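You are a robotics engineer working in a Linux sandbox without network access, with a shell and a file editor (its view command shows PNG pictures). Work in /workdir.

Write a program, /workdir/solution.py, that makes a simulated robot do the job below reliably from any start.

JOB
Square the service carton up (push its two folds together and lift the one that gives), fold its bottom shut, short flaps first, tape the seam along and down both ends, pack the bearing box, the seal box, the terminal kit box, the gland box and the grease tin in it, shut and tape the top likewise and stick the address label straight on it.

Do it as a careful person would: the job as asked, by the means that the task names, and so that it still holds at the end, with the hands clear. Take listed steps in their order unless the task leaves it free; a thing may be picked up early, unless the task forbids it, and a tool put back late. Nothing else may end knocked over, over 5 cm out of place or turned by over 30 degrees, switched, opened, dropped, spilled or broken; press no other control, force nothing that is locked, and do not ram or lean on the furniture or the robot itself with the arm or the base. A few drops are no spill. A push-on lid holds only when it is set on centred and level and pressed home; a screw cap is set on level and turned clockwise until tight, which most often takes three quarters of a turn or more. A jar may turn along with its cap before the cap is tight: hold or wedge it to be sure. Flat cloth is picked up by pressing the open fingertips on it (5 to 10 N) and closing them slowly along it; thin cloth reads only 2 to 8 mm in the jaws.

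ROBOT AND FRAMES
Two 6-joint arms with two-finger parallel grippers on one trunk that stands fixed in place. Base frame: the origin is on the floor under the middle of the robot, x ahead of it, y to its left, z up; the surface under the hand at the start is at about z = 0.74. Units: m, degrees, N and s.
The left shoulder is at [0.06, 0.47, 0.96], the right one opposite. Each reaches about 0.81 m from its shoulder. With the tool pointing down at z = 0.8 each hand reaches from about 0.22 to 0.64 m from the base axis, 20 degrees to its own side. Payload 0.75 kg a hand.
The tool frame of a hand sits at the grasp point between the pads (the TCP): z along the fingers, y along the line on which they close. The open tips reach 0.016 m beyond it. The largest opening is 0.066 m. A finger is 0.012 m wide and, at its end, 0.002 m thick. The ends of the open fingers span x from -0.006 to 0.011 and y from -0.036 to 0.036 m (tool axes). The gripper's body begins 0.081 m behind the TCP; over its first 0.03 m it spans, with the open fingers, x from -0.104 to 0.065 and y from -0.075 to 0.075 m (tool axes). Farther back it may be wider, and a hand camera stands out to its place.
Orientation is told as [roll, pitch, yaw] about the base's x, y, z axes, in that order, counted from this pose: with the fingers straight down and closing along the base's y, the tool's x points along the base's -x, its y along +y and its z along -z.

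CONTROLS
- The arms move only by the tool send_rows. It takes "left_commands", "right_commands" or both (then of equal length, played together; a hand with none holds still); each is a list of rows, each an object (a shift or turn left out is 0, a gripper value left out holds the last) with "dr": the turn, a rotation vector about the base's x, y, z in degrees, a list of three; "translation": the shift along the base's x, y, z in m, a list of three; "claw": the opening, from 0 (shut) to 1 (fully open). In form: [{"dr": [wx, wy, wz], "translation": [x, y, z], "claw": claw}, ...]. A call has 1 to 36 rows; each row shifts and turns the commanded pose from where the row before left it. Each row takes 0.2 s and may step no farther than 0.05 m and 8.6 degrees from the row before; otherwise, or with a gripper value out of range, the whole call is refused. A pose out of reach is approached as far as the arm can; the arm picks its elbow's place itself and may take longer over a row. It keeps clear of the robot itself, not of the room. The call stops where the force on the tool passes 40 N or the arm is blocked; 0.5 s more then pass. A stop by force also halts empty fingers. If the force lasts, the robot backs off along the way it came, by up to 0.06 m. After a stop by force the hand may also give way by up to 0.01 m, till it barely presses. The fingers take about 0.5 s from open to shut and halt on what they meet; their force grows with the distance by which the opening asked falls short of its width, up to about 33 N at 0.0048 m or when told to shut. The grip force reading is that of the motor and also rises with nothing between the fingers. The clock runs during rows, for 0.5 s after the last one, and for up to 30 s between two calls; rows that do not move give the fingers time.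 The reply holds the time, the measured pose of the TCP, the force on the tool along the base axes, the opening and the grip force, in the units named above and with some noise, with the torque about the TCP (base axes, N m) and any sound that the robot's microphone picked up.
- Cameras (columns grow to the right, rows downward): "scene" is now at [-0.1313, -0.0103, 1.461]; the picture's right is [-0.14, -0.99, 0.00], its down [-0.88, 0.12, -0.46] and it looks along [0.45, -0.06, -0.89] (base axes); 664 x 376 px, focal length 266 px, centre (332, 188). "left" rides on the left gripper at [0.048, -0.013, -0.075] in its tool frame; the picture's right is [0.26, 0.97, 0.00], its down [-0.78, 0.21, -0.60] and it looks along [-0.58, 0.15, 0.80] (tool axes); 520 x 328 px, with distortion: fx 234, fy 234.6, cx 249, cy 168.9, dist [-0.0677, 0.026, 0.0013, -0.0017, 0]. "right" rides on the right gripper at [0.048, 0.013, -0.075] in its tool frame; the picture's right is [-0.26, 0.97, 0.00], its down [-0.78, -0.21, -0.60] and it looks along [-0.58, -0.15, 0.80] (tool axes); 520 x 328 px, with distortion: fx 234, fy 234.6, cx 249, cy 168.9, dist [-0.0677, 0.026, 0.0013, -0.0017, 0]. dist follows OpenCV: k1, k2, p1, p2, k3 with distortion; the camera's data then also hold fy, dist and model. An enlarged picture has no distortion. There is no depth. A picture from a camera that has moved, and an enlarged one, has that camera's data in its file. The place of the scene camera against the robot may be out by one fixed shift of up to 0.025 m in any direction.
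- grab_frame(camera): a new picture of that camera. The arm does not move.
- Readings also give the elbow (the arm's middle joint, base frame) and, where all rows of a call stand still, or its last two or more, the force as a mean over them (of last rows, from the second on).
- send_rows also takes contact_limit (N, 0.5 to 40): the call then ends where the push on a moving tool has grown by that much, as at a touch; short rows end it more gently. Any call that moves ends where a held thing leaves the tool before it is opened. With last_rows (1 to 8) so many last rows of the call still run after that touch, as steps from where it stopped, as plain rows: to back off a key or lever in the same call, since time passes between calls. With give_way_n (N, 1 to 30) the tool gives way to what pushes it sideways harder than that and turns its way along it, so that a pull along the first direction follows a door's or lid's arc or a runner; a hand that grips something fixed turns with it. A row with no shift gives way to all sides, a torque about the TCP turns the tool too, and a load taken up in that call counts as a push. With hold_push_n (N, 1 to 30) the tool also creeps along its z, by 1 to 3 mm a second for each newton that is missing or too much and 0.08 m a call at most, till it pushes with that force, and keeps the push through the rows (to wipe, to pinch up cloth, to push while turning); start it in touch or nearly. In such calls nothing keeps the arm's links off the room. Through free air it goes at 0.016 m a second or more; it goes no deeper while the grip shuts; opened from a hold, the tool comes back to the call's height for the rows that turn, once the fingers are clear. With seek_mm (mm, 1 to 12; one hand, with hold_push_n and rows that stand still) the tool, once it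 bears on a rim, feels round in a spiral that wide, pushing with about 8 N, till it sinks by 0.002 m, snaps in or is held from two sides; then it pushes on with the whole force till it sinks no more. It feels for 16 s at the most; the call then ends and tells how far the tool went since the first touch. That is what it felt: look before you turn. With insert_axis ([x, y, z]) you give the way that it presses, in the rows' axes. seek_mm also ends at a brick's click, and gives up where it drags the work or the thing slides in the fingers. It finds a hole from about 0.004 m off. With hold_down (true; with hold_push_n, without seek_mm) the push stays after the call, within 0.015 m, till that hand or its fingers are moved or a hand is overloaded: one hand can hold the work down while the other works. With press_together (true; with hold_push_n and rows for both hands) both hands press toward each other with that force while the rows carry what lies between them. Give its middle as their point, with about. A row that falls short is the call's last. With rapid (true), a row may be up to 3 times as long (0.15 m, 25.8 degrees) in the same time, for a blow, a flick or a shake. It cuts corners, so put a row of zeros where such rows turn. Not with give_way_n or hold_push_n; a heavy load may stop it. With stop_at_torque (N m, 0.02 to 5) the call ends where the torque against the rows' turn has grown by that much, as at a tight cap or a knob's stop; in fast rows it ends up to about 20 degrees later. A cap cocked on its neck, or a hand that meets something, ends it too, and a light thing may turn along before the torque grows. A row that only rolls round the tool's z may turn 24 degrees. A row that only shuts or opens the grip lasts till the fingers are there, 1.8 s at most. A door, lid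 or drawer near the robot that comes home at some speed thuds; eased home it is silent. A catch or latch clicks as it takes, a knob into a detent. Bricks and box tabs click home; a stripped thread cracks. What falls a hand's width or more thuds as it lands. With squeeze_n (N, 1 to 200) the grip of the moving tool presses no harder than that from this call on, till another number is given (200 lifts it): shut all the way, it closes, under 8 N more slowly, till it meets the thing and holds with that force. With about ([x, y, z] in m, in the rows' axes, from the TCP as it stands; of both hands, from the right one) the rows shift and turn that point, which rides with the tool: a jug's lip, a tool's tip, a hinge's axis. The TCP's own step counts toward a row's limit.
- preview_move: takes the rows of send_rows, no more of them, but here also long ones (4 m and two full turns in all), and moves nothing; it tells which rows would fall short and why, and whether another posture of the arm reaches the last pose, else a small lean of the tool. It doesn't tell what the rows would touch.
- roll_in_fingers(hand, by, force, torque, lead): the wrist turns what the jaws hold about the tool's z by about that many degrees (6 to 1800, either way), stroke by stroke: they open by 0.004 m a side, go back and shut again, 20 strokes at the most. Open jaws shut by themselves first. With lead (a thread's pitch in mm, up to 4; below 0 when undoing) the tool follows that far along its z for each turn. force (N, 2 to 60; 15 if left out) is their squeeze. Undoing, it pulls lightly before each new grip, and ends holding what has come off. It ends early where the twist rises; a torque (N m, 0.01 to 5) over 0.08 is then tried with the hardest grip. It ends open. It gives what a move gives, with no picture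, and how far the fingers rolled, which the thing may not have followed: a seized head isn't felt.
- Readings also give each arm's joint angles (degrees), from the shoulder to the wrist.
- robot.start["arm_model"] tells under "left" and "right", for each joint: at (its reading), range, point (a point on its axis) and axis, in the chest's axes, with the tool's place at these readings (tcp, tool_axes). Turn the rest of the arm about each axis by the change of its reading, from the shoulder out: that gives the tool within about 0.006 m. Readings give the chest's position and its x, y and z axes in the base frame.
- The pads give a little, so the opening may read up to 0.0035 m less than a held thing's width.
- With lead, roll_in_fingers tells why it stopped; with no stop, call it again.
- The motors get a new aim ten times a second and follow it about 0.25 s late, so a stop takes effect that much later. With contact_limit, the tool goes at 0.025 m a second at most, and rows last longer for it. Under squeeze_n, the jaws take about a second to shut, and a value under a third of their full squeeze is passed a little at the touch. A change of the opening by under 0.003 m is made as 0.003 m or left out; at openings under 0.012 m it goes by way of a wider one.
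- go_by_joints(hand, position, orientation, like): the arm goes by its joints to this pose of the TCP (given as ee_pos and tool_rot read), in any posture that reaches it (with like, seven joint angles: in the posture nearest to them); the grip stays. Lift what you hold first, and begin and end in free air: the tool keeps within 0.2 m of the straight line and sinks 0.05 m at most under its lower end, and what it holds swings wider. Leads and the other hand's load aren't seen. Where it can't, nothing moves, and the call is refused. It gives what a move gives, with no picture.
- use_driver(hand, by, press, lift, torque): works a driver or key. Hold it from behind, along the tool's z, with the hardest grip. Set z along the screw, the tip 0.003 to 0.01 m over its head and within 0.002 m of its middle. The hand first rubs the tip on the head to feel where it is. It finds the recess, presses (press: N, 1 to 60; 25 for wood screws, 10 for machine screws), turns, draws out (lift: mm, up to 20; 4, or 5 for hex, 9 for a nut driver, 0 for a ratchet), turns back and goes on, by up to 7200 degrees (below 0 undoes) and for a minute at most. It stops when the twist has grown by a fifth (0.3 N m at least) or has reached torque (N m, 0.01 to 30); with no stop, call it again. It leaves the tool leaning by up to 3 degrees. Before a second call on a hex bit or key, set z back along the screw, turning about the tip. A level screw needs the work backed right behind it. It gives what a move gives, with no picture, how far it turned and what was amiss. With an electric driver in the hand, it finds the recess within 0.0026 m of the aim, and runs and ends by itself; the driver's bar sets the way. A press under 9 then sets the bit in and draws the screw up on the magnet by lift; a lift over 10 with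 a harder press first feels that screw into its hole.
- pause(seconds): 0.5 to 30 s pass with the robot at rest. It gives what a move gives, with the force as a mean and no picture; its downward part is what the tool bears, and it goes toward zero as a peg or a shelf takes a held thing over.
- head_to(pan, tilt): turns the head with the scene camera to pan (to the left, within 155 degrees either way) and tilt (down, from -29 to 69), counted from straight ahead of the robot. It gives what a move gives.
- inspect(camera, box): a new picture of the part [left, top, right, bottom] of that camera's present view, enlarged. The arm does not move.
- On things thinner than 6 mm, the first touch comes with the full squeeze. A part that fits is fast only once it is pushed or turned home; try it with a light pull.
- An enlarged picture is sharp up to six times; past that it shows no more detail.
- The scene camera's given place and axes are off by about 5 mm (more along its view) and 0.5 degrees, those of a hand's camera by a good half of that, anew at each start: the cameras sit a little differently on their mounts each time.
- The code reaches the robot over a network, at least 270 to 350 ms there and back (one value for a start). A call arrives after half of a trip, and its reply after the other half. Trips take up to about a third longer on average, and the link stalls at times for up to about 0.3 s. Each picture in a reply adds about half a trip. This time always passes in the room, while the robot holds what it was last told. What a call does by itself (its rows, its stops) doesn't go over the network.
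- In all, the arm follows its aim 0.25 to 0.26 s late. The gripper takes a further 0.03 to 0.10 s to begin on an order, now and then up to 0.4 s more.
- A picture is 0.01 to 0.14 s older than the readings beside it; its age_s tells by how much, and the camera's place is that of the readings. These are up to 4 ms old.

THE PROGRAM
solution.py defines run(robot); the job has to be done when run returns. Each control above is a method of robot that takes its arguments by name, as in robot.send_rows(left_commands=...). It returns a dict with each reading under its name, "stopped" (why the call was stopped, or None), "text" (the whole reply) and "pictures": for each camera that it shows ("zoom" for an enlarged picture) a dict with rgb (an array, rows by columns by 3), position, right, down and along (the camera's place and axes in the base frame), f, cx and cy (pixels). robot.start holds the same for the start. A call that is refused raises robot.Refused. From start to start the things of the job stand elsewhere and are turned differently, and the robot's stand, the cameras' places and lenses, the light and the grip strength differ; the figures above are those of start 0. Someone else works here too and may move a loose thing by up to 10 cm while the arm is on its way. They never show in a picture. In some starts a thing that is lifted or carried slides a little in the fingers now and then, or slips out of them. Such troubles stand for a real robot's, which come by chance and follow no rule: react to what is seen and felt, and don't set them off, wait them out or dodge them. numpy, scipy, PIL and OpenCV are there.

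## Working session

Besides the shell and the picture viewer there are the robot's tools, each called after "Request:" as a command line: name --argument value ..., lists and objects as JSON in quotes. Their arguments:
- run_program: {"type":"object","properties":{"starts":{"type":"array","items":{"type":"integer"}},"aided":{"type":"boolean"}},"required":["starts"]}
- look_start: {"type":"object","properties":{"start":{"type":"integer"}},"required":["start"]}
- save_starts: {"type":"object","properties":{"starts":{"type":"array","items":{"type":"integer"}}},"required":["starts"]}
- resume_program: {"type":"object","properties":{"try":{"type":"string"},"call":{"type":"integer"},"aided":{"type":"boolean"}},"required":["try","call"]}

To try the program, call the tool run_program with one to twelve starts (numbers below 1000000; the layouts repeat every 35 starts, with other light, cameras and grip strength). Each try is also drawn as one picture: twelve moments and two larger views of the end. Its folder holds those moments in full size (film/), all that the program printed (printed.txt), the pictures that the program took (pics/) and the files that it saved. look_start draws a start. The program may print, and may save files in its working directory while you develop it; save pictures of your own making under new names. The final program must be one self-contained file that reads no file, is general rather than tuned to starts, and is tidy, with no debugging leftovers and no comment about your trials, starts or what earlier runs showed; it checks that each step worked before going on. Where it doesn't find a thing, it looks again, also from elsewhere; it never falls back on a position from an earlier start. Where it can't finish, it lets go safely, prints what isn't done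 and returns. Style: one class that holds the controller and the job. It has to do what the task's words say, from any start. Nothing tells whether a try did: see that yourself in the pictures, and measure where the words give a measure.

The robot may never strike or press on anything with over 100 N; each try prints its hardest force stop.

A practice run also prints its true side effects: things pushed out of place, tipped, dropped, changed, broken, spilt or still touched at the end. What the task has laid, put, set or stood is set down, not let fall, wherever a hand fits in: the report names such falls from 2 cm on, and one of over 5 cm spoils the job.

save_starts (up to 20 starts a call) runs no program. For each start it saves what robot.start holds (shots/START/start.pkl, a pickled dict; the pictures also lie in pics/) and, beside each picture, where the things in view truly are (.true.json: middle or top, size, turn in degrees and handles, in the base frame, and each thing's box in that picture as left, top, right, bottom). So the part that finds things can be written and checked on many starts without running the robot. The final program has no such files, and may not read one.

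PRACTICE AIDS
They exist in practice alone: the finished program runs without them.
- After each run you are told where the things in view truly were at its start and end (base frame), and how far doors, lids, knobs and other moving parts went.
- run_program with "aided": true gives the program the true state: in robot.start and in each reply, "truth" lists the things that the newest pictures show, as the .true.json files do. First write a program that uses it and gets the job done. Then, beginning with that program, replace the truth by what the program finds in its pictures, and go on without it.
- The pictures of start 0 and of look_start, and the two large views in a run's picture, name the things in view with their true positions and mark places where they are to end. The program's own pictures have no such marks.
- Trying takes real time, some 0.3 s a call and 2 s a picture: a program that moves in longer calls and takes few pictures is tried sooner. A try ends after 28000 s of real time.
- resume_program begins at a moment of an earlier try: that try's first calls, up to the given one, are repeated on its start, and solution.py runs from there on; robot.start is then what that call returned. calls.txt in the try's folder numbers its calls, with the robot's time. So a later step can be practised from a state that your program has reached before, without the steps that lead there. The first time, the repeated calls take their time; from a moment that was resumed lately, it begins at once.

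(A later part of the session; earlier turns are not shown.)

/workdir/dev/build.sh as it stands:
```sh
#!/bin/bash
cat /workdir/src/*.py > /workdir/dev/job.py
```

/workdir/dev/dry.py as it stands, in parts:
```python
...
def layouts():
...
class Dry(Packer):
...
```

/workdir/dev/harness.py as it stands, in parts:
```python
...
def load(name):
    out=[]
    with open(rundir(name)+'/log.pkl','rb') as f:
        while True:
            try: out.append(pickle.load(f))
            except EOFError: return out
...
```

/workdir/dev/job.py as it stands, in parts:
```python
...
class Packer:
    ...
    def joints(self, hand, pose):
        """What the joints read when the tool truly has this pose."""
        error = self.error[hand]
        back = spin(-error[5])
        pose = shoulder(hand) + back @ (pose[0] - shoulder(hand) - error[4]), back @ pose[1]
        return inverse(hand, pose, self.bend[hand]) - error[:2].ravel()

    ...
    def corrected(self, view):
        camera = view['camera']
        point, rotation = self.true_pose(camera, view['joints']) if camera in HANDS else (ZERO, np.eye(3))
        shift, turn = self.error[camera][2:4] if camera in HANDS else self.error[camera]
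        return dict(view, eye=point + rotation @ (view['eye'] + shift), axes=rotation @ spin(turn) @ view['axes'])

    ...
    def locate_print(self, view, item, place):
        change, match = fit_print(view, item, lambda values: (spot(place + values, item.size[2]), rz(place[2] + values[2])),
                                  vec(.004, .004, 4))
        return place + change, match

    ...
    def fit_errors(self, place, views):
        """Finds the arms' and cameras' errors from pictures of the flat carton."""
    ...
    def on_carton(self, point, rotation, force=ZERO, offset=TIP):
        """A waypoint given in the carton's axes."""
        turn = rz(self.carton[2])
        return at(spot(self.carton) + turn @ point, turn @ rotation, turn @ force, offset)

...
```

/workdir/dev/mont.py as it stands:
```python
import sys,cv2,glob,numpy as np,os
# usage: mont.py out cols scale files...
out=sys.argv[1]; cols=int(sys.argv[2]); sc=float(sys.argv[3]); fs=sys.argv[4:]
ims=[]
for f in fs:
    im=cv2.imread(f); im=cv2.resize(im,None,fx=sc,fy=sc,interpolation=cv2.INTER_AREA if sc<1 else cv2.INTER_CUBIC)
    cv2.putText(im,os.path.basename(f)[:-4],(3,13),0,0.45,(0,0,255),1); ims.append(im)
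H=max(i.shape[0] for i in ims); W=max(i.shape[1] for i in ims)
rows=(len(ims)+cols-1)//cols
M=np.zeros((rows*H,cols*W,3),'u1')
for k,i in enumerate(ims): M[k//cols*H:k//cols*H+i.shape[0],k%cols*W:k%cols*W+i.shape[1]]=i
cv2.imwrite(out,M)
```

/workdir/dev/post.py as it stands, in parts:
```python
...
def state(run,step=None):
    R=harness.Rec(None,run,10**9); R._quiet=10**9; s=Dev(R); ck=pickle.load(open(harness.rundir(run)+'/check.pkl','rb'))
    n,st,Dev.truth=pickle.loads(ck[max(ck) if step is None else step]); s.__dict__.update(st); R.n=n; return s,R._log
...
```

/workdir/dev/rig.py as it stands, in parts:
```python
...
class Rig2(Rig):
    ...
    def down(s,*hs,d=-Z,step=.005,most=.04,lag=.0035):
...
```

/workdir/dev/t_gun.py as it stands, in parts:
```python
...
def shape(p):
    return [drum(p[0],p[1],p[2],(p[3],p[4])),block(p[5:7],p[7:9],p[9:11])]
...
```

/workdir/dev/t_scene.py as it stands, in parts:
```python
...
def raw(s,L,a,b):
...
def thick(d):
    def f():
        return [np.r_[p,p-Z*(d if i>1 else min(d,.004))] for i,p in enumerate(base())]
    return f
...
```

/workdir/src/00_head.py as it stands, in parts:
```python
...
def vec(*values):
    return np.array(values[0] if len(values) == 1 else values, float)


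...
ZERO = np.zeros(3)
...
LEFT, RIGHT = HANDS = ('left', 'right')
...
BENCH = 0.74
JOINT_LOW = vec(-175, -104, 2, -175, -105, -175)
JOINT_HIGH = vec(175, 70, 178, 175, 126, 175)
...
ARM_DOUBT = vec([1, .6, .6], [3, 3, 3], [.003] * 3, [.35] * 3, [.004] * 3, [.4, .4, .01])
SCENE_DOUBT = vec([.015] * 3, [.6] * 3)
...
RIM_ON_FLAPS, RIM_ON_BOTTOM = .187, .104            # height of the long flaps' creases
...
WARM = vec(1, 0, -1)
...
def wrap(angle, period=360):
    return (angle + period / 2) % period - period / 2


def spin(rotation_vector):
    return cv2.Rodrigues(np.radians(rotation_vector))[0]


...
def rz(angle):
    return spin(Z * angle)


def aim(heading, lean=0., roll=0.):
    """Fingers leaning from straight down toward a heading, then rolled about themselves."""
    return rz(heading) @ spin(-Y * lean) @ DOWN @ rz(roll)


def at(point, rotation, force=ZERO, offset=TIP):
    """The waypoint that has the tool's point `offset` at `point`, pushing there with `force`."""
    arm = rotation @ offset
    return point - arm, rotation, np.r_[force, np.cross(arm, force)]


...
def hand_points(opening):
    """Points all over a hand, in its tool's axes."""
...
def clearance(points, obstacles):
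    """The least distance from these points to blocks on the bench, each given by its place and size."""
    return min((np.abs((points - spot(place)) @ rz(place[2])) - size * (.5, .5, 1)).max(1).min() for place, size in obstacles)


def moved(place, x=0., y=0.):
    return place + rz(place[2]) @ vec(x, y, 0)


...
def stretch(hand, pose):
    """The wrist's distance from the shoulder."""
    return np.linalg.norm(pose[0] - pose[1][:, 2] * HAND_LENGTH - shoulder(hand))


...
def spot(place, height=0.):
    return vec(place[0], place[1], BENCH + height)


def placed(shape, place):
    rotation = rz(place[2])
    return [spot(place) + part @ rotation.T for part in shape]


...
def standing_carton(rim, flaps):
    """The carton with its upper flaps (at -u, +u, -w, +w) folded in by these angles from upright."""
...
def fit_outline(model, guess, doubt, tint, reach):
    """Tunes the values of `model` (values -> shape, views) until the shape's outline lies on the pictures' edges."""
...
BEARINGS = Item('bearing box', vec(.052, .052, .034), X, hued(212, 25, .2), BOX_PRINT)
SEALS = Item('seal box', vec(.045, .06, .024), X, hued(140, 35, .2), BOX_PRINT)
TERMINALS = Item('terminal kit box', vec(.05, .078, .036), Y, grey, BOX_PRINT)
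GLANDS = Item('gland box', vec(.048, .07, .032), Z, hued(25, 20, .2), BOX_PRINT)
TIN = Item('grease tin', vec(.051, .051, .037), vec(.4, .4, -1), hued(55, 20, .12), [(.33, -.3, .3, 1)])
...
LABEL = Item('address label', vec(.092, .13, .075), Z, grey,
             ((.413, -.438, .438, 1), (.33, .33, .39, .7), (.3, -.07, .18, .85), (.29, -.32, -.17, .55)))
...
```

```bash
cd /workdir; grep -v "seen\|  roll \[\|room\|over \|short [0-9-]*[05] | lag [^|]*$" runs/090_start21/dbg.txt | sed 's/bb=90 //; s/fb=90 //; s/lb=90 //; s/rb=90 //' | cut -c1-170 ; d=runs/090_start21/pics; python3 dev/mont.py dev/v.png 4 0.6 $(ls $d/*zoom.png | sort -V | tail -44 | awk 'NR%3==2' )
```

```text
[416] bent | lag 3 -0 3; -0 -2 -0; | [356m -7m 748m -155 90] ft=-73 rw=88
[419] bent | lag 3 -1 3; 0 -2 2; | [356m -6m 748m -155 90] ft=-43 rw=88
[423] STEP 12 pack the bearing box t 832.9
[428] carton [350m -13m 25 4.1 292m -38.4 -3] [614m 633m] | [360m -7m 750m -155 91] ft=-43 rw=88
[437] gripped 52m | lag -1 1 -0; -2 -2 -4; | [361m -7m 751m -155 91] ft=-44 rw=88
[441] held [1m 0m 1m 707m 495m 416m] 902m 52m [398m -19m 967m -66 7]
[450] set | lag -0 1 -1; -1 -2 -4; | [360m -9m 750m -156 91] bb=89 ft=-43 rw=88
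[456] pushed [368m 34m 765m -60 7] | lag 1 2 -1; 1 -4 -4; | [357m -8m 750m -155 92] bb=89 ft=-43 rw=88
[457] STEP 13 pack the seal box t 903.5
[462] carton [350m -14m 25.3 2.9 -381m -40.8 -4.3] [648m 655m] | [358m -9m 750m -155 92] bb=89 ft=-44 rw=88
[470] gripped 43m | lag 1 1 -0; -1 -3 -5; | [359m -9m 750m -155 92] bb=89 ft=-44 rw=88
[474] held [0m -0m 2m -475m -242m 42m] 855m 43m [343m -71m 973m -156 19]
[484] set | lag 0 -1 0; -2 -1 -4; | [359m -10m 750m -155 92] bb=89 fb=89 ft=-43 rw=88
[490] pushed [296m -94m 763m -141 2] | lag -6 -2 2; -2 -1 -4; | [359m -10m 750m -155 92] bb=89 fb=89 ft=-43 rw=88
[491] STEP 14 pack the terminal kit box t 973.6
[503] gripped 49m | lag 0 1 -0; -2 -2 -5; | [359m -11m 750m -155 92] bb=89 fb=89 ft=-44 rw=88
[518] set | lag 2 1 -0; -2 -1 -5; | [359m -11m 750m -155 92] bb=89 fb=89 ft=-44 rw=88
[524] carton [351m -16m 25.4 3.3 -743m -42.4 -4.4] [622m 662m] | [360m -11m 751m -155 92] bb=89 fb=89 ft=-44 rw=88
[534] gripped 49m | lag 0 1 1; -2 -1 -5; | [360m -11m 751m -155 92] bb=89 fb=89 ft=-44 rw=88
[538] held [-1m -1m 0m -1.4 442m -205m] 774m 49m [349m -64m 963m 25 8]
[548] set | lag 3 -1 -0; -2 -1 -5; | [360m -11m 751m -155 92] bb=88 fb=89 ft=-44 rw=88
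[549] STEP 15 pack the gland box t 1087.9
[554] carton [352m -16m 25.5 2.5 -595m -43 -4.2] [642m 686m] | [360m -11m 751m -155 92] bb=88 fb=89 ft=-44 rw=88
[564] gripped 46m | lag -0 1 -1; -2 -1 -5; | [360m -11m 751m -155 92] bb=88 fb=89 ft=-44 rw=88
[568] held [-2m -1m 2m -350m 106m -519m] 835m 46m [412m -44m 969m 25 13]
[575] set | lag 2 -0 -2; -4 0 -5; | [361m -13m 751m -155 92] bb=88 fb=89 ft=-44 rw=88
[576] STEP 16 pack the grease tin t 1140.4
[586] carton [356m -20m 25.6 2 546m -43.3 1.8] [529m 667m 829m] | [361m -14m 751m -155 88] bb=88 fb=89 ft=-42 rw=88
[596] gripped 49m | lag 3 -0 1; 0 -0 2; | [361m -14m 751m -155 88] bb=88 fb=89 ft=-42 rw=88
[600] held [-3m -0m 1m -111m 950m -661m] 901m 49m [316m 10m 968m -59 8]
[608] set | lag 3 -1 0; -0 7 7; | [361m -13m 750m -155 92] bb=88 fb=89 ft=-42 rw=88
[609] STEP 17 bend the front flap up again t 1200
[613] carton [354m -16m 26.1 930m 621m -37.7 -3.4] [513m 685m 708m] | [361m -13m 750m -155 92] bb=88 fb=89 ft=-42 rw=88
[622] gripped 3m 2m | lag -1 1 -1; -0 1 1; | [361m -14m 750m -155 90] bb=88 fb=89 ft=-38 rw=88
[625] bent | lag -0 2 -1; -2 3 -0; | [362m -15m 751m -154 90] bb=88 fb=89 rw=88
[627] slid | lag 0 -1 0; -1 2 -1; | [360m -35m 750m 120 90] bb=88 fb=89 ft=-2 rw=88
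[630] bent | lag -1 -2 2; -2 1 -3; | [360m -36m 750m 120 92] bb=88 bt=1 fb=89 ft=16 rw=88
[638] carton [359m -34m -59 -1.7 1.3 -796m 2] [500m 543m 798m] | [360m -36m 750m 120 92] bb=88 fb=89 ft=-1 rw=88
[638] STEP 18 fold the short top flaps t 1255.3
[650] short 60 | lag 1 -0 1; -4 5 2; | [360m -36m 750m 120 91] bb=88 fb=89 ft=-1 lt=55 rt=60 rw=88
[657] short 90 | lag 3 -2 4; -3 6 3; | [360m -36m 750m 120 90] bb=88 fb=89 ft=-1 lt=96 rt=98 rw=88
[664] short 120 | lag 1 -3 4; 1 0 8; | [360m -36m 750m 120 91] bb=89 fb=89 ft=-1 lt=134 rt=131 rw=88
[665] short 133 | lag 1 -2 3; -0 1 8;
[666] short 146 | lag -3 5 -6; 2 -5 3;
[668] short | lag -3 4 -6; 2 -5 3; | [360m -36m 750m 120 90] bb=89 fb=89 ft=-1 lt=151 rt=142 rw=88
[677] carton [357m -33m -59.1 90.3 90.1 -1285m 1.6] [556m 723m 766m] | [360m -36m 750m 120 91] bb=89 fb=89 ft=-1 lt=92 rt=86 rw=88
[677] STEP 19 turn the carton back t 1328.3
[686] gripped 3m 2m | lag 1 -1 2; -0 1 1; | [360m -36m 750m 120 91] bb=89 fb=89 ft=-1 lt=92 rt=86 rw=88
[688] slid | lag -0 1 2; 0 0 0; | [360m -36m 750m 120 91] bb=89 fb=89 lt=92 rt=86 rw=88
[696] carton [389m -51m -25.6 89.6 90.3 -149m 733m] [671m 756m 809m] | [360m -36m 750m 120 91] bb=89 fb=89 lt=92 rt=86 rw=88
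[696] STEP 20 fold the long top flaps t 1363.9
[701] long 0 | lag 0 0 -1; 2 2 2;
[702] long 15 | lag -0 -2 1; 1 1 1;
[704] long 30 | lag -10 -10 3; 1 1 2; | [360m -36m 750m 120 89] bb=89 bt=18 fb=89 lt=92 rt=87 rw=88
[705] long 50 | lag -9 -7 2; -1 0 1;
[706] long 70 | lag -10 -7 1; -0 -0 1;
[708] long 86 | lag 4 4 -1; 0 -0 2; | [360m -36m 750m 120 91] bb=89 bt=90 fb=89 lt=92 rt=90 rw=88
[713] long 0 | lag 1 -1 3; -1 -1 1;
[714] long 15 | lag 5 5 2; -2 -3 -1;
[716] long 30 | lag 5 5 2; -1 -1 2; | [360m -36m 750m 120 89] bb=89 bt=48 fb=89 ft=34 lt=92 rt=89 rw=88
[717] long 50 | lag 5 3 4; -2 -2 2;
[718] long 70 | lag 3 2 3; -1 -1 4;
[720] long 86 | lag 3 2 3; -2 -2 2; | [360m -36m 750m 120 90] bb=89 bt=47 fb=89 ft=90 lt=92 rt=90 rw=88
[726] carton [389m -55m -25.2 88.6 91.7 47.5 48.5] [695m 813m 849m] | [360m -36m 750m 120 91] bb=89 bt=47 fb=89 ft=48 lt=92 rt=89 rw=88
[726] STEP 21 hold the top shut t 1410.9
[736] held [-29m -5m 111m] | lag -2 -1 1; 3 -1 -3; | [360m -36m 750m 120 89] bb=89 bt=90 fb=89 ft=90 lt=92 rt=91 rw=88
[739] carton [388m -57m -25.2 90.1 89.8 88.7 90] [589m 656m] | [360m -36m 750m 120 89] bb=89 bt=90 fb=89 ft=90 lt=92 rt=91 rw=88
[739] STEP 22 take the tape gun again t 1435.8
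[743] tape gun [612m -415m 10.9] 642m 960m | [462m -391m 769m 11 0]
[745] tape gun [612m -414m 11] 900m | [462m -391m 769m 11 0]
[753] gun gripped 27m | lag -2 0 1; -2 0 0; | [360m -36m 750m 120 90] bt=90 ft=90 lt=92 rt=91 rw=88
[756] tape gun [1m -1m 1m -201m 2.6 191m] 596m | [441m -381m 971m -14 93]
[756] STEP 23 tape the top t 1472.2
[759] tape gun [-0m -0m -1m 45m -344m -106m] 558m | [622m -164m 897m 154 91]
[763] edge mine [141m 0m -49m] p120 true [148m 95m -47m] p120 [360m -36m 120] lag [1m -0m -1m] F2 op21.8
[764] heard rip
[766] roll 0 3.3 mine [132m 0m -48m] p121 true [146m 94m -51m] p118 [360m -36m 120] lag [4m -0m -2m] F9 op22.1
[767] heard snap, rip
[769] roll 2m 4 mine [131m -0m -48m] p121 true [146m 92m -52m] p118 [360m -36m 120] lag [3m 0m -2m] F7 op22.1
[772] roll 3m 4.6 mine [131m -1m -49m] p121 true [146m 92m -53m] p118 [360m -36m 120] lag [2m 1m -1m] F4 op22.1
[775] roll 2m 2.9 mine [131m -0m -40m] p121 true [146m 92m -46m] p118 [360m -36m 120] lag [3m 0m 2m] F12 op22.1
[777] heard snap, rip
[778] roll 5m 4.6 mine [131m 1m -24m] p120 true [146m 93m -28m] p117 [360m -36m 120] lag [0m -1m 1m] F15 op22.1
[780] heard rip
[781] roll 4m 4.1 mine [131m 1m -8m] p120 true [145m 93m -12m] p117 [360m -36m 120] lag [1m -1m -2m] F22 op22.1
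[782] heard rip
[784] roll 5m 1.7 mine [125m 1m 11m] p121 true [141m 90m 4m] p118 [360m -36m 120] lag [7m -1m -11m] F8 op22.1
[787] roll 5m -996m mine [103m 1m 14m] p123 true [117m 76m 13m] p122 [360m -36m 120] lag [28m -1m -6m] F17 op21.9
[789] tape gun [0m 0m -0m -82m 1.5 928m] 650m | [564m -138m 991m 150 91]
[793] edge mine [108m -2m 21m] p106 true [122m 71m 22m] p106 [360m -36m 120] lag [0m 2m -1m] F14 op21.8
[796] roll 0 5.9 mine [114m -1m 10m] p100 true [126m 72m 13m] p101 [360m -36m 120] lag [-6m 1m 4m] F9 op21.8
[797] heard rip
[799] roll 0 4.9 mine [89m -1m 10m] p100 true [106m 59m 12m] p101 [360m -36m 120] lag [-4m 1m 4m] F9 op21.8
[800] heard rip
[802] roll 0 4.8 mine [67m 0m 10m] p100 true [86m 47m 12m] p101 [360m -36m 120] lag [-5m -0m 4m] F9 op21.8
[803] heard rip
[805] roll 0 5.3 mine [43m -0m 10m] p99 true [69m 34m 12m] p100 [360m -36m 120] lag [-3m 0m 4m] F11 op21.8
[809] side | lag -2 4 -5; -3 3 4; | [360m -36m 750m 120 90] bt=90 ft=90 lt=92 rt=90 rw=88
[810] tape gun [-0m 0m 0m 68m -823m -1228m] 606m | [492m -108m 986m 165 88]
[811] heard rip
[812] roll 0 -5 mine [16m -1m 12m] p85 true [46m 22m 11m] p85 [360m -36m 120] lag [-6m 1m 2m] F10 op21.8
[813] heard rip, rip
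[815] roll 0 6 mine [-17m 1m 12m] p70 true [20m 4m 14m] p69 [360m -36m 120] lag [-3m -1m 2m] F9 op21.8
[816] heard rip
[817] roll 0 8 mine [-46m 1m 11m] p54 true [-3m -13m 12m] p54 [360m -36m 120] lag [-4m -1m 3m] F6 op21.8
[818] heard rip, rip
[819] roll 0 6.6 mine [-80m 1m 9m] p42 true [-29m -30m 12m] p41 [360m -36m 120] lag [-0m -1m 5m] F8 op21.8
[820] heard rip
[822] roll 0 5.5 mine [-102m -0m 8m] p34 true [-47m -44m 13m] p33 [360m -36m 120] lag [2m 0m 6m] F11 op21.8
[824] roll 0 5.7 mine [-116m -0m 8m] p28 true [-59m -52m 12m] p27 [360m -36m 120] lag [0m 0m 6m] F9 op21.9
[826] tape gun [0m -0m -0m 71m -857m 408m] 533m | [153m 58m 928m -27 91]
[830] edge mine [-143m -1m -12m] p18 true [-82m -67m -12m] p18 [360m -36m 120] lag [-0m 1m -2m] F2 op21.8
[831] heard rip
[833] roll 0 4 mine [-133m 1m -12m] p17 true [-78m -64m -16m] p18 [360m -36m 120] lag [-3m -1m -2m] F5 op21.9
[836] roll 0m 3 mine [-133m -1m -14m] p17 true [-75m -64m -19m] p18 [360m -36m 120] lag [-3m 1m 0m] F9 op21.9
[839] roll 3m 3.7 mine [-132m -2m -14m] p17 true [-74m -66m -19m] p19 [360m -36m 120] lag [-1m 2m 0m] F7 op22.1
[840] heard rip
[842] roll 5m 3.3 mine [-131m -1m -25m] p20 true [-74m -67m -30m] p22 [360m -36m 120] lag [0m 1m 1m] F7 op22.1
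[844] roll 7m 3.9 mine [-131m 0m -34m] p23 true [-76m -66m -39m] p25 [360m -36m 120] lag [2m -0m 0m] F17 op22.1
[845] heard rip
[846] roll 8m 4.3 mine [-130m -0m -44m] p26 true [-75m -65m -47m] p27 [360m -36m 120] lag [2m 0m -0m] F17 op22.1
[849] roll 4m 3.5 mine [-129m 0m -43m] p35 true [-75m -64m -47m] p37 [360m -36m 120] lag [-3m -0m 1m] F17 op22.1
[852] roll 4m 3 mine [-127m 1m -42m] p44 true [-77m -64m -45m] p47 [360m -36m 120] lag [-5m -1m -0m] F17 op22.1
[853] heard snap
[855] roll 4m 2.9 mine [-128m -1m -42m] p51 true [-79m -65m -47m] p54 [360m -36m 120] lag [-4m 1m -0m] F9 op22.2
[858] roll 4m 3.1 mine [-127m -2m -42m] p59 true [-80m -68m -47m] p63 [360m -36m 120] lag [-5m 2m 0m] F10 op22.6
[860] away mine [-162m -0m -38m] p55 true [-112m -85m -44m] p59 [360m -36m 120] lag [-4m 0m -0m] F8 op22.6
[864] taped | lag 3 1 3; -1 2 3; | [360m -36m 750m 120 90] bt=90 ft=90 lt=92 rt=90 rw=88
[864] STEP 24 put the tape gun back again t 1632.9
[872] END t 1660.5
```

View /workdir/runs/090_start21/film.png

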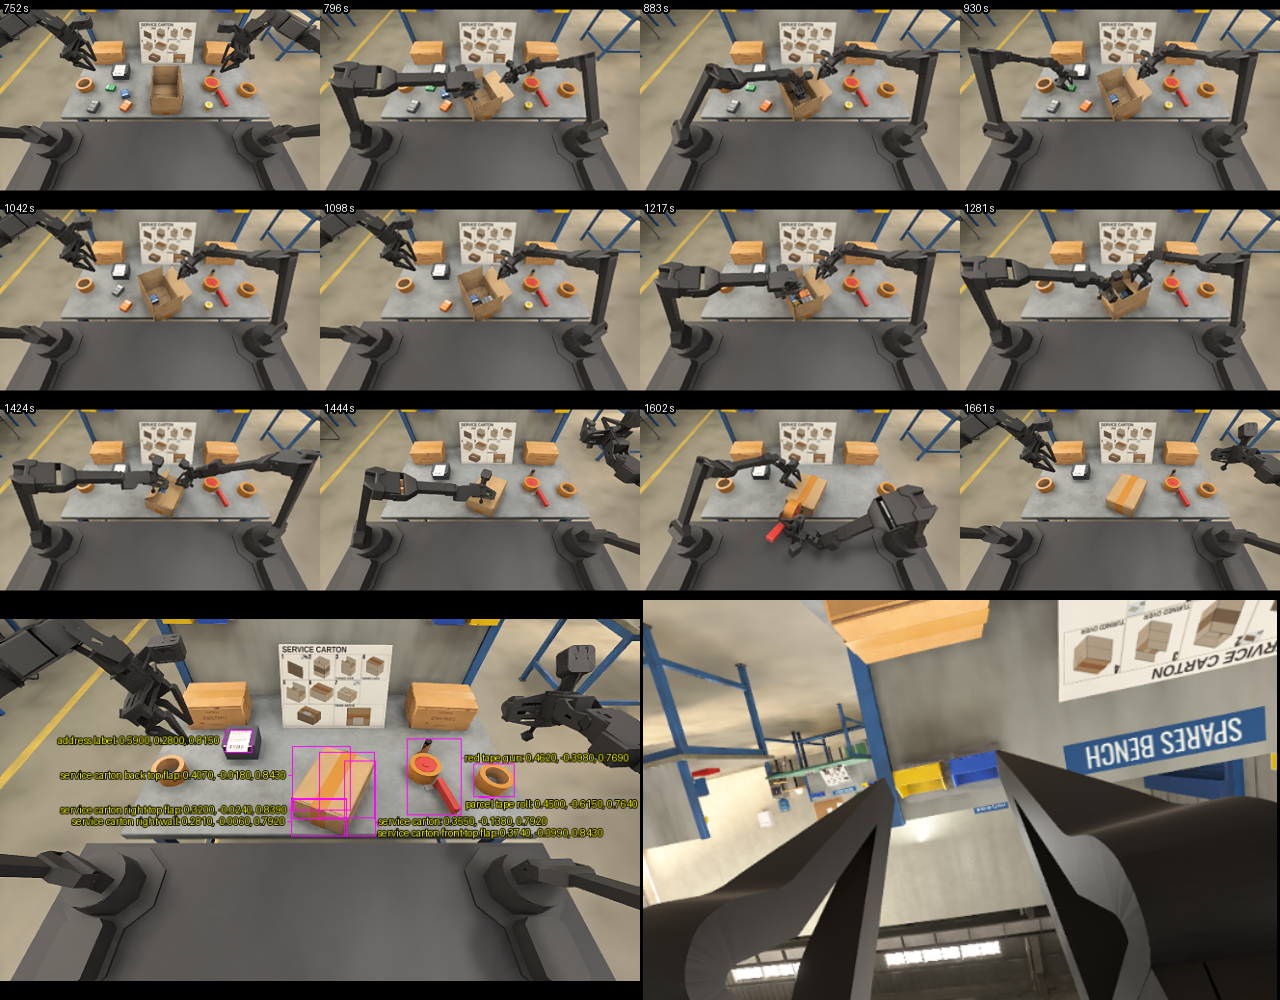

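```bash
cd /workdir
cat > dev/t_cal2.py <<'EOF'
import sys; sys.path.insert(0,'/workdir/dev')
import subprocess; subprocess.run('/workdir/dev/build.sh')
from post import *
import post
from t_scene import raw, thick, base
from multiprocessing import Pool
np.set_printoptions(precision=1)
marks0=post.edge_marks
def far_only(view,shape,tint,reach):
    w,n,e=marks0(view,shape,tint,reach)
    if len(shape[0])==8 and len(shape)==4:
        low=np.tile(np.r_[np.zeros(4),np.ones(4)],4); k=w@low<1e-6; return w[k],n[k],e[k]
    return w,n,e
VAR={'base':(base,marks0),'t4':(thick(.004),marks0),'t11':(thick(.0115),marks0),'far':(thick(.0115),far_only)}
ITEMS=(BEARINGS,SEALS,TERMINALS,GLANDS,TIN,LABEL)
def one(run):
    s,L=state(run,1); n0=s.robot.n; V=raw(s,L,0,700); cal=[v for n,v in V.items() if n<=n0][1:]; guess=s.carton; out=[]
    t=[v['truth']['service carton'] for v in cal if 'service carton' in v['truth']]; true=vec(*t[0]['centre'][:2],t[0]['yaw']) if t else guess
    for name,(model,marks) in VAR.items():
        s.error={LEFT:ARM_DOUBT*0,RIGHT:ARM_DOUBT*0,'scene':SCENE_DOUBT*0}; post.flat_carton=model; post.edge_marks=marks
        place,shares=s.fit_errors(guess,cal); post.edge_marks=marks0; E={LEFT:[],RIGHT:[],'scene':[]}; off=(place-true)[:2]*1e3
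        for n,v in V.items():
            if n<=n0 or (v['camera']=='scene' and (n>n0+4 or '086' not in run) and n not in (400,402)): continue
            c=s.corrected(v)
            for it in ITEMS:
                t=v['truth'].get(it.name)
                if not t or t['tilt']>1 or t['centre'][2]>.82 or abs(t['centre'][1])<.1 or (v['camera']!='scene' and np.linalg.norm(c['eye']-t['centre'])>.2): continue
                P=vec(*t['centre'][:2],t['yaw']); p,m=s.locate_print(c,it,P)
                if m>.8: E[v['camera']].append((p-P)[:2]*1e3-off)
        o=f'{name:5} off {off} '+' '.join(f'{k[0]} {np.mean(e,0)}±{np.std(e,0)}' for k,e in E.items() if e)
        if '090' in run:
            cases={139:(RIM_ON_FLAPS,(-19,-19,0,0)),178:(RIM_ON_FLAPS,(90,90,0,0)),190:(RIM_ON_FLAPS,(90,90,0,0)),352:(RIM_ON_FLAPS,(90,90,90,90)),398:(RIM_ON_BOTTOM,(0,0,0,0)),586:(RIM_ON_BOTTOM,(0,0,-42,0)),696:(RIM_ON_BOTTOM,(90,90,0,0))}
            for use in (0,1,2):
                e=[]
                for n,c in cases.items():
                    vs=[V[n-2],V[n-1],V[n]]; T={}
                    for v in vs: T.update(v['truth'])
                    w=[T.get('service carton'+k) for k in ('',' back wall')]; tr=vec(*(vec(w[0]['centre'])+w[1]['centre'])[:2]/2,wrap(w[0]['yaw']+(30 if n>180 else 90),180)-(30 if n>180 else 90))
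                    x=fit_outline(lambda x:(placed(standing_carton(c[0],x[3:7]),x),[s.corrected(vs[use])]),np.r_[tr,c[1]],np.r_[.02,.02,6,[6]*4],WARM,20); e.append((x-np.r_[tr,c[1]])[:2]*1e3-off)
                o+=f'\n        {vs[use]["camera"]} {np.mean(e,0)}±{np.std(e,0)}'
        out.append(o)
    return run,out
if __name__=='__main__':
    with Pool(2) as p:
        for run,res in p.imap(one,['090']+[f'086_start{n}' for n in (3,5,10,12,14,16,23)]):
            print(run); [print('  ',r) for r in res]
EOF
time python3 dev/t_cal2.py
```

```text
090
   base  off [-3.  -0.8] l [-1.1  0.8]±[0.6 0.7] r [ 3.2 -0.5]±[0. 0.] s [-6.2 -0.2]±[2.6 1.8]
        scene [-2.3  0.3]±[1. 1.]
        left [-0.2 -2.1]±[1.1 1.2]
        right [1.5 0.9]±[0.9 0.8]
   t4    off [-3.  -0.7] l [-1.8  1.5]±[1.  0.8] r [ 3.2 -2.9]±[0. 0.] s [-1.5 -0.4]±[2.6 1. ]
        scene [3.1 0.5]±[1.4 0.7]
        left [-0.3 -1.4]±[1.2 1.1]
        right [1.1 0.4]±[1.  0.9]
   t11   off [-1.8 -0.2] l [-2.  1.]±[0.9 0.9] r [ 2.7 -5.9]±[0. 0.] s [-2.  -0.5]±[3.1 1.2]
        scene [3.2 0.4]±[1.4 0.7]
        left [-0.4 -1.4]±[1.2 1.2]
        right [ 0.5 -0.3]±[1.1 1. ]
   far   off [-2.3  0.3] l [-1.9 -0.1]±[0.5 0.7] r [ 3.1 -1.4]±[0. 0.] s [-2.5 -0.3]±[1.9 0.9]
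        scene [1.2 0.6]±[1.3 0.8]
        left [-1.3 -2.3]±[1.2 1.1]
        right [1.3 0. ]±[0.9 0.8]
086_start3
   base  off [-3.  -1.2] l [2.7 0.1]±[0.8 1.4] s [-1.4  0.9]±[1.1 0.6]
   t4    off [-3.2 -1.2] l [2.4 0.3]±[0.7 1.4] s [-0.3  0.9]±[0.6 0.6]
   t11   off [-2.1 -1.1] l [2.1 0.2]±[0.6 1.2] s [-1.2  1. ]±[0.7 0.6]
   far   off [-2.4 -1.1] l [ 2.2 -0.2]±[0.6 1.2] s [-4.3 10.3]±[2.9 4.7]
086_start5
   base  off [-0.6 -0.9] l [ 1.5 -0.5]±[0.8 0.6] r [ 0.6 -0.7]±[0. 0.] s [-3.3  1.5]±[2.5 1.8]
   t4    off [-1.  -0.7] l [1.4 0.2]±[0.6 0.5] r [ 0.5 -0.8]±[0. 0.] s [-0.7  0.2]±[1.8 0.7]
   t11   off [-0.3 -0.3] l [1.2 0.2]±[0.6 0.4] r [-1.  -1.5]±[0. 0.] s [-0.9  0.2]±[2.1 0.8]
   far   off [-0.7 -0.7] l [1.5 0.2]±[0.6 0.4] r [ 0.6 -0.7]±[0. 0.] s [-1.4  0.5]±[1.5 0.9]
086_start10
   base  off [1.1 3. ] l [-1.4  0.8]±[0.5 0.7] r [ 2.9 -1. ]±[0. 0.] s [-1.9 -0.1]±[2.9 1.7]
   t4    off [2.1 2.9] l [-2.2  0.5]±[0.5 0.8] r [ 1.8 -1.3]±[0. 0.] s [-2.5  0. ]±[2.8 1.7]
   t11   off [4.  2.9] l [-3.  -0.1]±[0.4 1.1] r [ 0.5 -1.9]±[0. 0.] s [-9.8  1.4]±[4.1 2.6]
   far   off [2.1 3.1] l [-1.6  0.5]±[0.6 0.4] r [ 2.  -1.8]±[0. 0.] s [-3.3  0.1]±[3.1 1.8]
086_start12
   base  off [-0.4 -4.1] l [4.9 2.1]±[0.8 0.8] r [-2.2  1.1]±[0. 0.] s [-0.1 -0.1]±[0.8 0.7]
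   t4    off [ 0.2 -3.9] l [4.5 1.8]±[0.8 0.8] r [-2.5  0.7]±[0. 0.] s [-1.5 -0. ]±[1.1 0.9]
   t11   off [ 0.1 -3.6] l [5.  1.6]±[1.1 0.9] r [-3.4  0.2]±[0. 0.] s [ 0.9 -0.1]±[0.8 0.6]
   far   off [ 0.8 -3.6] l [4.1 1.6]±[0.8 0.7] r [-3.   0.9]±[0. 0.] s [-0.5 -0.1]±[0.8 0.7]
086_start14
   base  off [-2.1 -7.7] l [ 5.1 -1.3]±[0.7 1.6] r [-1.3  0.7]±[0. 0.] s [-0.1  0.3]±[0.6 0.5]
   t4    off [-0.7 -7.9] l [ 4.4 -0.8]±[0.7 1.5] r [-3.1  0.7]±[0. 0.] s [-1.4  0.7]±[1.3 0.5]
   t11   off [ 1.4 -7.9] l [ 3.6 -1.1]±[0.7 1.4] r [-6.1  0.7]±[0. 0.] s [-6.2  1.4]±[2.7 1.2]
   far   off [-0.3 -8.3] l [4.3 0.7]±[0.8 1.6] r [-3.9  0.4]±[0. 0.] s [-0.9  0.3]±[0.6 0.6]
086_start16
   base  off [5.2 1.8] l [ 2.6 -0.4]±[1.4 0.8] r [ 4.6 -1.8]±[0. 0.] s [-1.8  0.1]±[2.9 1.4]
   t4    off [6.8 1.9] l [1.1 0.4]±[0.8 0.3] r [ 3.  -1.6]±[0. 0.] s [-2.9  0.3]±[2.3 1.6]
   t11   off [8.6 1.7] l [0.8 0.7]±[0.8 0.3] r [ 0.8 -1.7]±[0. 0.] s [-7.9  1.1]±[3.4 2.6]
   far   off [7.9 2.2] l [-0.4  0.6]±[0.7 0.5] r [ 1.5 -1.8]±[0. 0.] s [-1.5  0.1]±[2.1 1.1]
086_start23
   base  off [-3.  -0.9] l [1.2 0.5]±[0.5 0.8] r [ 3.8 -0.6]±[0. 0.] s [-0.4 -0. ]±[2.5 0.8]
   t4    off [-2.5 -0.8] l [0.7 0.9]±[0.5 0.8] r [ 3.4 -0.9]±[0. 0.] s [-1.6  0. ]±[2.2 0.9]
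   t11   off [-2.3 -0.9] l [0.8 1. ]±[0.5 0.8] r [ 2.4 -1.1]±[0. 0.] s [-1.3 -0.4]±[3.1 1. ]
   far   off [-1.2  0.1] l [ 0.6 -1.2]±[0.7 0.6] r [ 2.6 -1.4]±[0. 0.] s [-1.6 -0.3]±[2.4 1. ]
real	2m0.417s
user	3m48.555s
sys	0m1.066s
```

```bash
cd /workdir; python3 - <<'EOF'
import sys; sys.path.insert(0,'/workdir/dev')
import pickle,cv2,numpy as np,json,glob
D=pickle.load(open('/workdir/dev/items.pkl','rb')); ims=[]
for n in list(D)[:4]:
    for v in D[n]['address label']:
        im=np.nan_to_num(v['rgb'])[:,:,::-1].astype('u1'); ims.append(cv2.resize(im,(600,360)))
    print(n,D[n]['truth']['address label'],D[n]['truth'].get('label feeder'))
cv2.imwrite('/workdir/dev/v.png',np.vstack([np.hstack(ims[i:i+2]) for i in range(0,6,2)]))
from dry import layouts
for n,T in layouts().items():
    t=T.get('address label'); c=T.get('service carton'); print(n,t and (np.round(t['centre'][:2],2),t['yaw']),c and np.round(c['centre'][:2],2),end='; ')
EOF
```

```text
3 {'name': 'address label', 'centre': [0.568, 0.11, 0.815], 'size': [0.076, 0.114, 0.0], 'yaw': -59.0, 'tilt': 0, 'foot_top_z': [0.814, 0.816]} {'name': 'label feeder', 'centre': [0.591, 0.123, 0.777], 'size': [0.12, 0.118, 0.075], 'yaw': -59.0, 'tilt': 0, 'foot_top_z': [0.74, 0.815]}
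12 {'name': 'address label', 'centre': [0.538, 0.267, 0.815], 'size': [0.076, 0.114, 0.0], 'yaw': -114.0, 'tilt': 0, 'foot_top_z': [0.814, 0.816]} {'name': 'label feeder', 'centre': [0.562, 0.256, 0.777], 'size': [0.12, 0.118, 0.075], 'yaw': -114.0, 'tilt': 0, 'foot_top_z': [0.74, 0.815]}
16 {'name': 'address label', 'centre': [0.64, 0.18, 0.815], 'size': [0.076, 0.114, 0.0], 'yaw': -90.0, 'tilt': 0, 'foot_top_z': [0.814, 0.816]} {'name': 'label feeder', 'centre': [0.666, 0.18, 0.777], 'size': [0.12, 0.118, 0.075], 'yaw': -90.0, 'tilt': 0, 'foot_top_z': [0.74, 0.815]}
23 {'name': 'address label', 'centre': [0.54, 0.28, 0.815], 'size': [0.076, 0.114, 0.0], 'yaw': -90.0, 'tilt': 0, 'foot_top_z': [0.814, 0.816]} {'name': 'label feeder', 'centre': [0.566, 0.28, 0.777], 'size': [0.12, 0.118, 0.075], 'yaw': -90.0, 'tilt': 0, 'foot_top_z': [0.74, 0.815]}
0 (array([0.53, 0.36]), -75.0) [0.38 0.02]; 1 (array([0.51, 0.21]), -101.0) [ 0.44 -0.02]; 2 (array([0.61, 0.4 ]), -107.0) [0.47 0.1 ]; 3 (array([0.57, 0.11]), -59.0) [ 0.38 -0.04]; 4 (array([0.57, 0.18]), -82.0) [0.4  0.02]; 5 (array([0.66, 0.21]), -82.0) [ 0.44 -0.05]; 6 (array([0.62, 0.3 ]), -96.0) [ 0.42 -0.  ]; 7 (array([0.51, 0.32]), -92.0) [ 0.38 -0.02]; 8 (array([0.6 , 0.21]), -111.0) [0.36 0.01]; 9 (array([0.55, 0.36]), -69.0) [0.42 0.12]; 10 (array([0.58, 0.14]), -95.0) [ 0.45 -0.1 ]; 11 (array([0.49, 0.23]), -90.0) [ 0.34 -0.02]; 12 (array([0.54, 0.27]), -114.0) [0.45 0.03]; 13 (array([0.61, 0.25]), -70.0) [ 0.41 -0.01]; 14 (array([0.64, 0.18]), -90.0) [ 0.49 -0.06]; 15 (array([0.57, 0.29]), -114.0) [0.42 0.1 ]; 16 (array([0.64, 0.18]), -90.0) [ 0.49 -0.06]; 17 (array([0.55, 0.3 ]), -62.0) [0.33 0.04]; 18 (array([0.55, 0.28]), -81.0) [0.39 0.02]; 19 (array([0.64, 0.23]), -90.0) [ 0.49 -0.01]; 20 (array([0.56, 0.19]),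 -82.0) [ 0.36 -0.04]; 21 (array([0.59, 0.28]), -90.0) [0.44 0.04]; 22 (array([0.61, 0.4 ]), -78.0) [0.47 0.15]; 23 (array([0.54, 0.28]), -90.0) [0.39 0.04]; 24 (array([0.59, 0.28]), -90.0) [0.44 0.04]; 
```

View /workdir/dev/v.png

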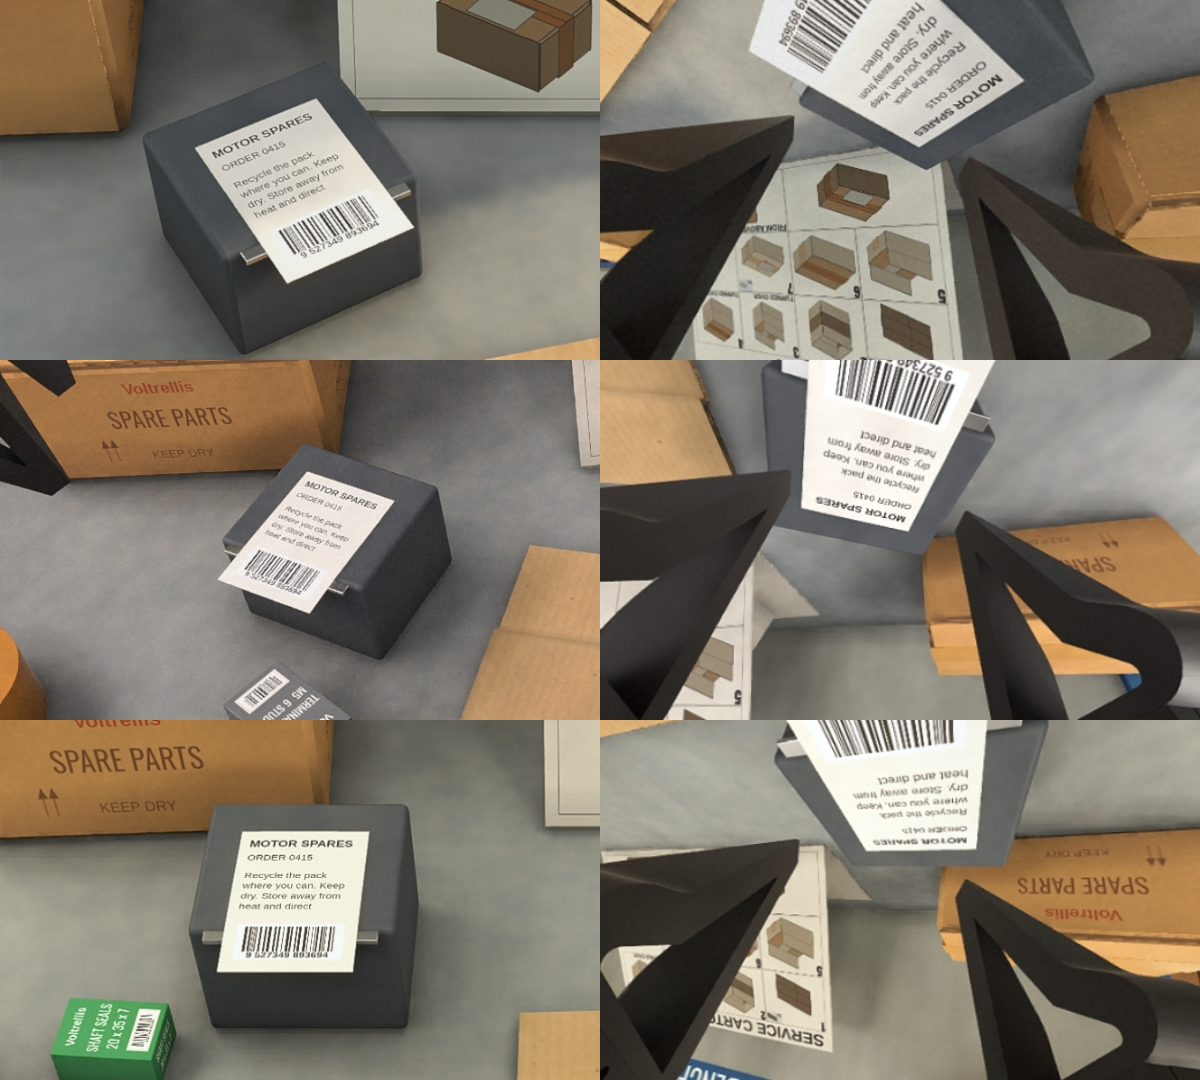

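```bash
cd /workdir; cat > dev/t_lab.py <<'EOF'
import sys; sys.path.insert(0,'/workdir/dev')
from dry import *
LT=layouts(); s=Dry(LT[21]); pts=hand_points(.04)
for roll in (90,-90):
  for L in (50,60,70):
    for d in (0,20,30,40):
        rel=aim(0,L,roll); rel=spin(rel[:,1]*np.sign(rel[2,1])*-d)@rel
        worst=[(9,),(999,),(0,)]
        for n,T in LT.items():
            t=T['address label']; P=vec(*t['centre'][:2],t['yaw']); x0=T['service carton']['centre'][0]
            car=vec(max(.39,x0-.05),-.05,-25); obs=[(car,vec(.248,.178,.106)),(ZERO,vec(.36,1.6,.093))]
            for back in (0,.04):
                p=at(spot(moved(P,y=-.043-back),.075),rz(P[2]+90)@rel); c=p[0]+pts@p[1].T
                q=s.joints(LEFT,p); m=min(np.min(np.minimum(q-JOINT_LOW,JOINT_HIGH-q)),abs(q[4]))
                worst=[min(worst[0],(round(min(clearance(c,obs),c[:,2].min()-BENCH),3),n)),min(worst[1],(round(m) if m==m else -99,n)),max(worst[2],(round(stretch(LEFT,p),3),n))]
        s.carton=vec(.39,-.05,-25); p=s.on_carton(vec(-.045,-.043,.11),rel); q=s.joints(LEFT,p)
        print(roll,L,d,'clear',*worst[0],'margin',*worst[1],'stretch',*worst[2],'| lay %.3f'%stretch(LEFT,p),q.round())
EOF
python3 dev/t_lab.py
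```

```text
90 50 0 clear -0.032 3 margin -2 12 stretch 0.572 3 | lay 0.486 [ 76.  39.  85. -66.  40.   7.]
90 50 20 clear -0.03 3 margin -5 23 stretch 0.499 3 | lay 0.439 [  68.   33.   99. -101.   15.   39.]
90 50 30 clear -0.019 3 margin -5 9 stretch 0.467 3 | lay 0.425 [  64.   32.  102. -172.   11.  106.]
90 50 40 clear -0.011 3 margin -5 13 stretch 0.444 5 | lay 0.420 [ 59.  34. 104. 145.  21. 145.]
90 60 0 clear -0.044 3 margin -3 12 stretch 0.572 3 | lay 0.472 [ 78.  41.  89. -86.  44.  27.]
90 60 20 clear -0.038 3 margin -4 1 stretch 0.499 3 | lay 0.424 [  70.   35.  103. -130.   26.   65.]
90 60 30 clear -0.027 3 margin -5 0 stretch 0.467 3 | lay 0.411 [  66.   34.  106. -165.   25.   96.]
90 60 40 clear -0.01 3 margin -4 13 stretch 0.441 3 | lay 0.407 [ 61.  35. 107. 164.  30. 121.]
90 70 0 clear -0.062 3 margin -3 12 stretch 0.576 3 | lay 0.464 [  79.   44.   91. -101.   51.   42.]
90 70 20 clear -0.039 3 margin -5 21 stretch 0.503 3 | lay 0.415 [  72.   38.  105. -140.   40.   73.]
90 70 30 clear -0.024 3 margin -5 11 stretch 0.47 3 | lay 0.403 [  67.   38.  108. -164.   39.   91.]
90 70 40 clear -0.019 3 margin -3 4 stretch 0.444 3 | lay 0.400 [ 62.  38. 109. 172.  42. 107.]
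-90 50 0 clear -0.032 3 margin -2 12 stretch 0.572 3 | lay 0.486 [  76.   39.   85.  -66.   40. -173.]
-90 50 20 clear -0.03 3 margin -5 23 stretch 0.499 3 | lay 0.439 [  68.   33.   99. -101.   15. -141.]
-90 50 30 clear -0.019 3 margin -5 9 stretch 0.467 3 | lay 0.425 [  64.   32.  102. -172.   11.  -74.]
-90 50 40 clear -0.011 3 margin -5 13 stretch 0.444 5 | lay 0.420 [ 59.  34. 104. 145.  21. -35.]
-90 60 0 clear -0.044 3 margin -3 12 stretch 0.572 3 | lay 0.472 [  78.   41.   89.  -86.   44. -153.]
-90 60 20 clear -0.038 3 margin -4 1 stretch 0.499 3 | lay 0.424 [  70.   35.  103. -130.   26. -115.]
-90 60 30 clear -0.027 3 margin -5 0 stretch 0.467 3 | lay 0.411 [  66.   34.  106. -165.   25.  -84.]
-90 60 40 clear -0.01 3 margin -4 13 stretch 0.441 3 | lay 0.407 [ 61.  35. 107. 164.  30. -59.]
-90 70 0 clear -0.062 3 margin -3 12 stretch 0.576 3 | lay 0.464 [  79.   44.   91. -101.   51. -138.]
-90 70 20 clear -0.039 3 margin -5 21 stretch 0.503 3 | lay 0.415 [  72.   38.  105. -140.   40. -107.]
-90 70 30 clear -0.024 3 margin -5 11 stretch 0.47 3 | lay 0.403 [  67.   38.  108. -164.   39.  -89.]
-90 70 40 clear -0.021 3 margin -3 4 stretch 0.444 3 | lay 0.400 [ 62.  38. 109. 172.  42. -73.]
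```

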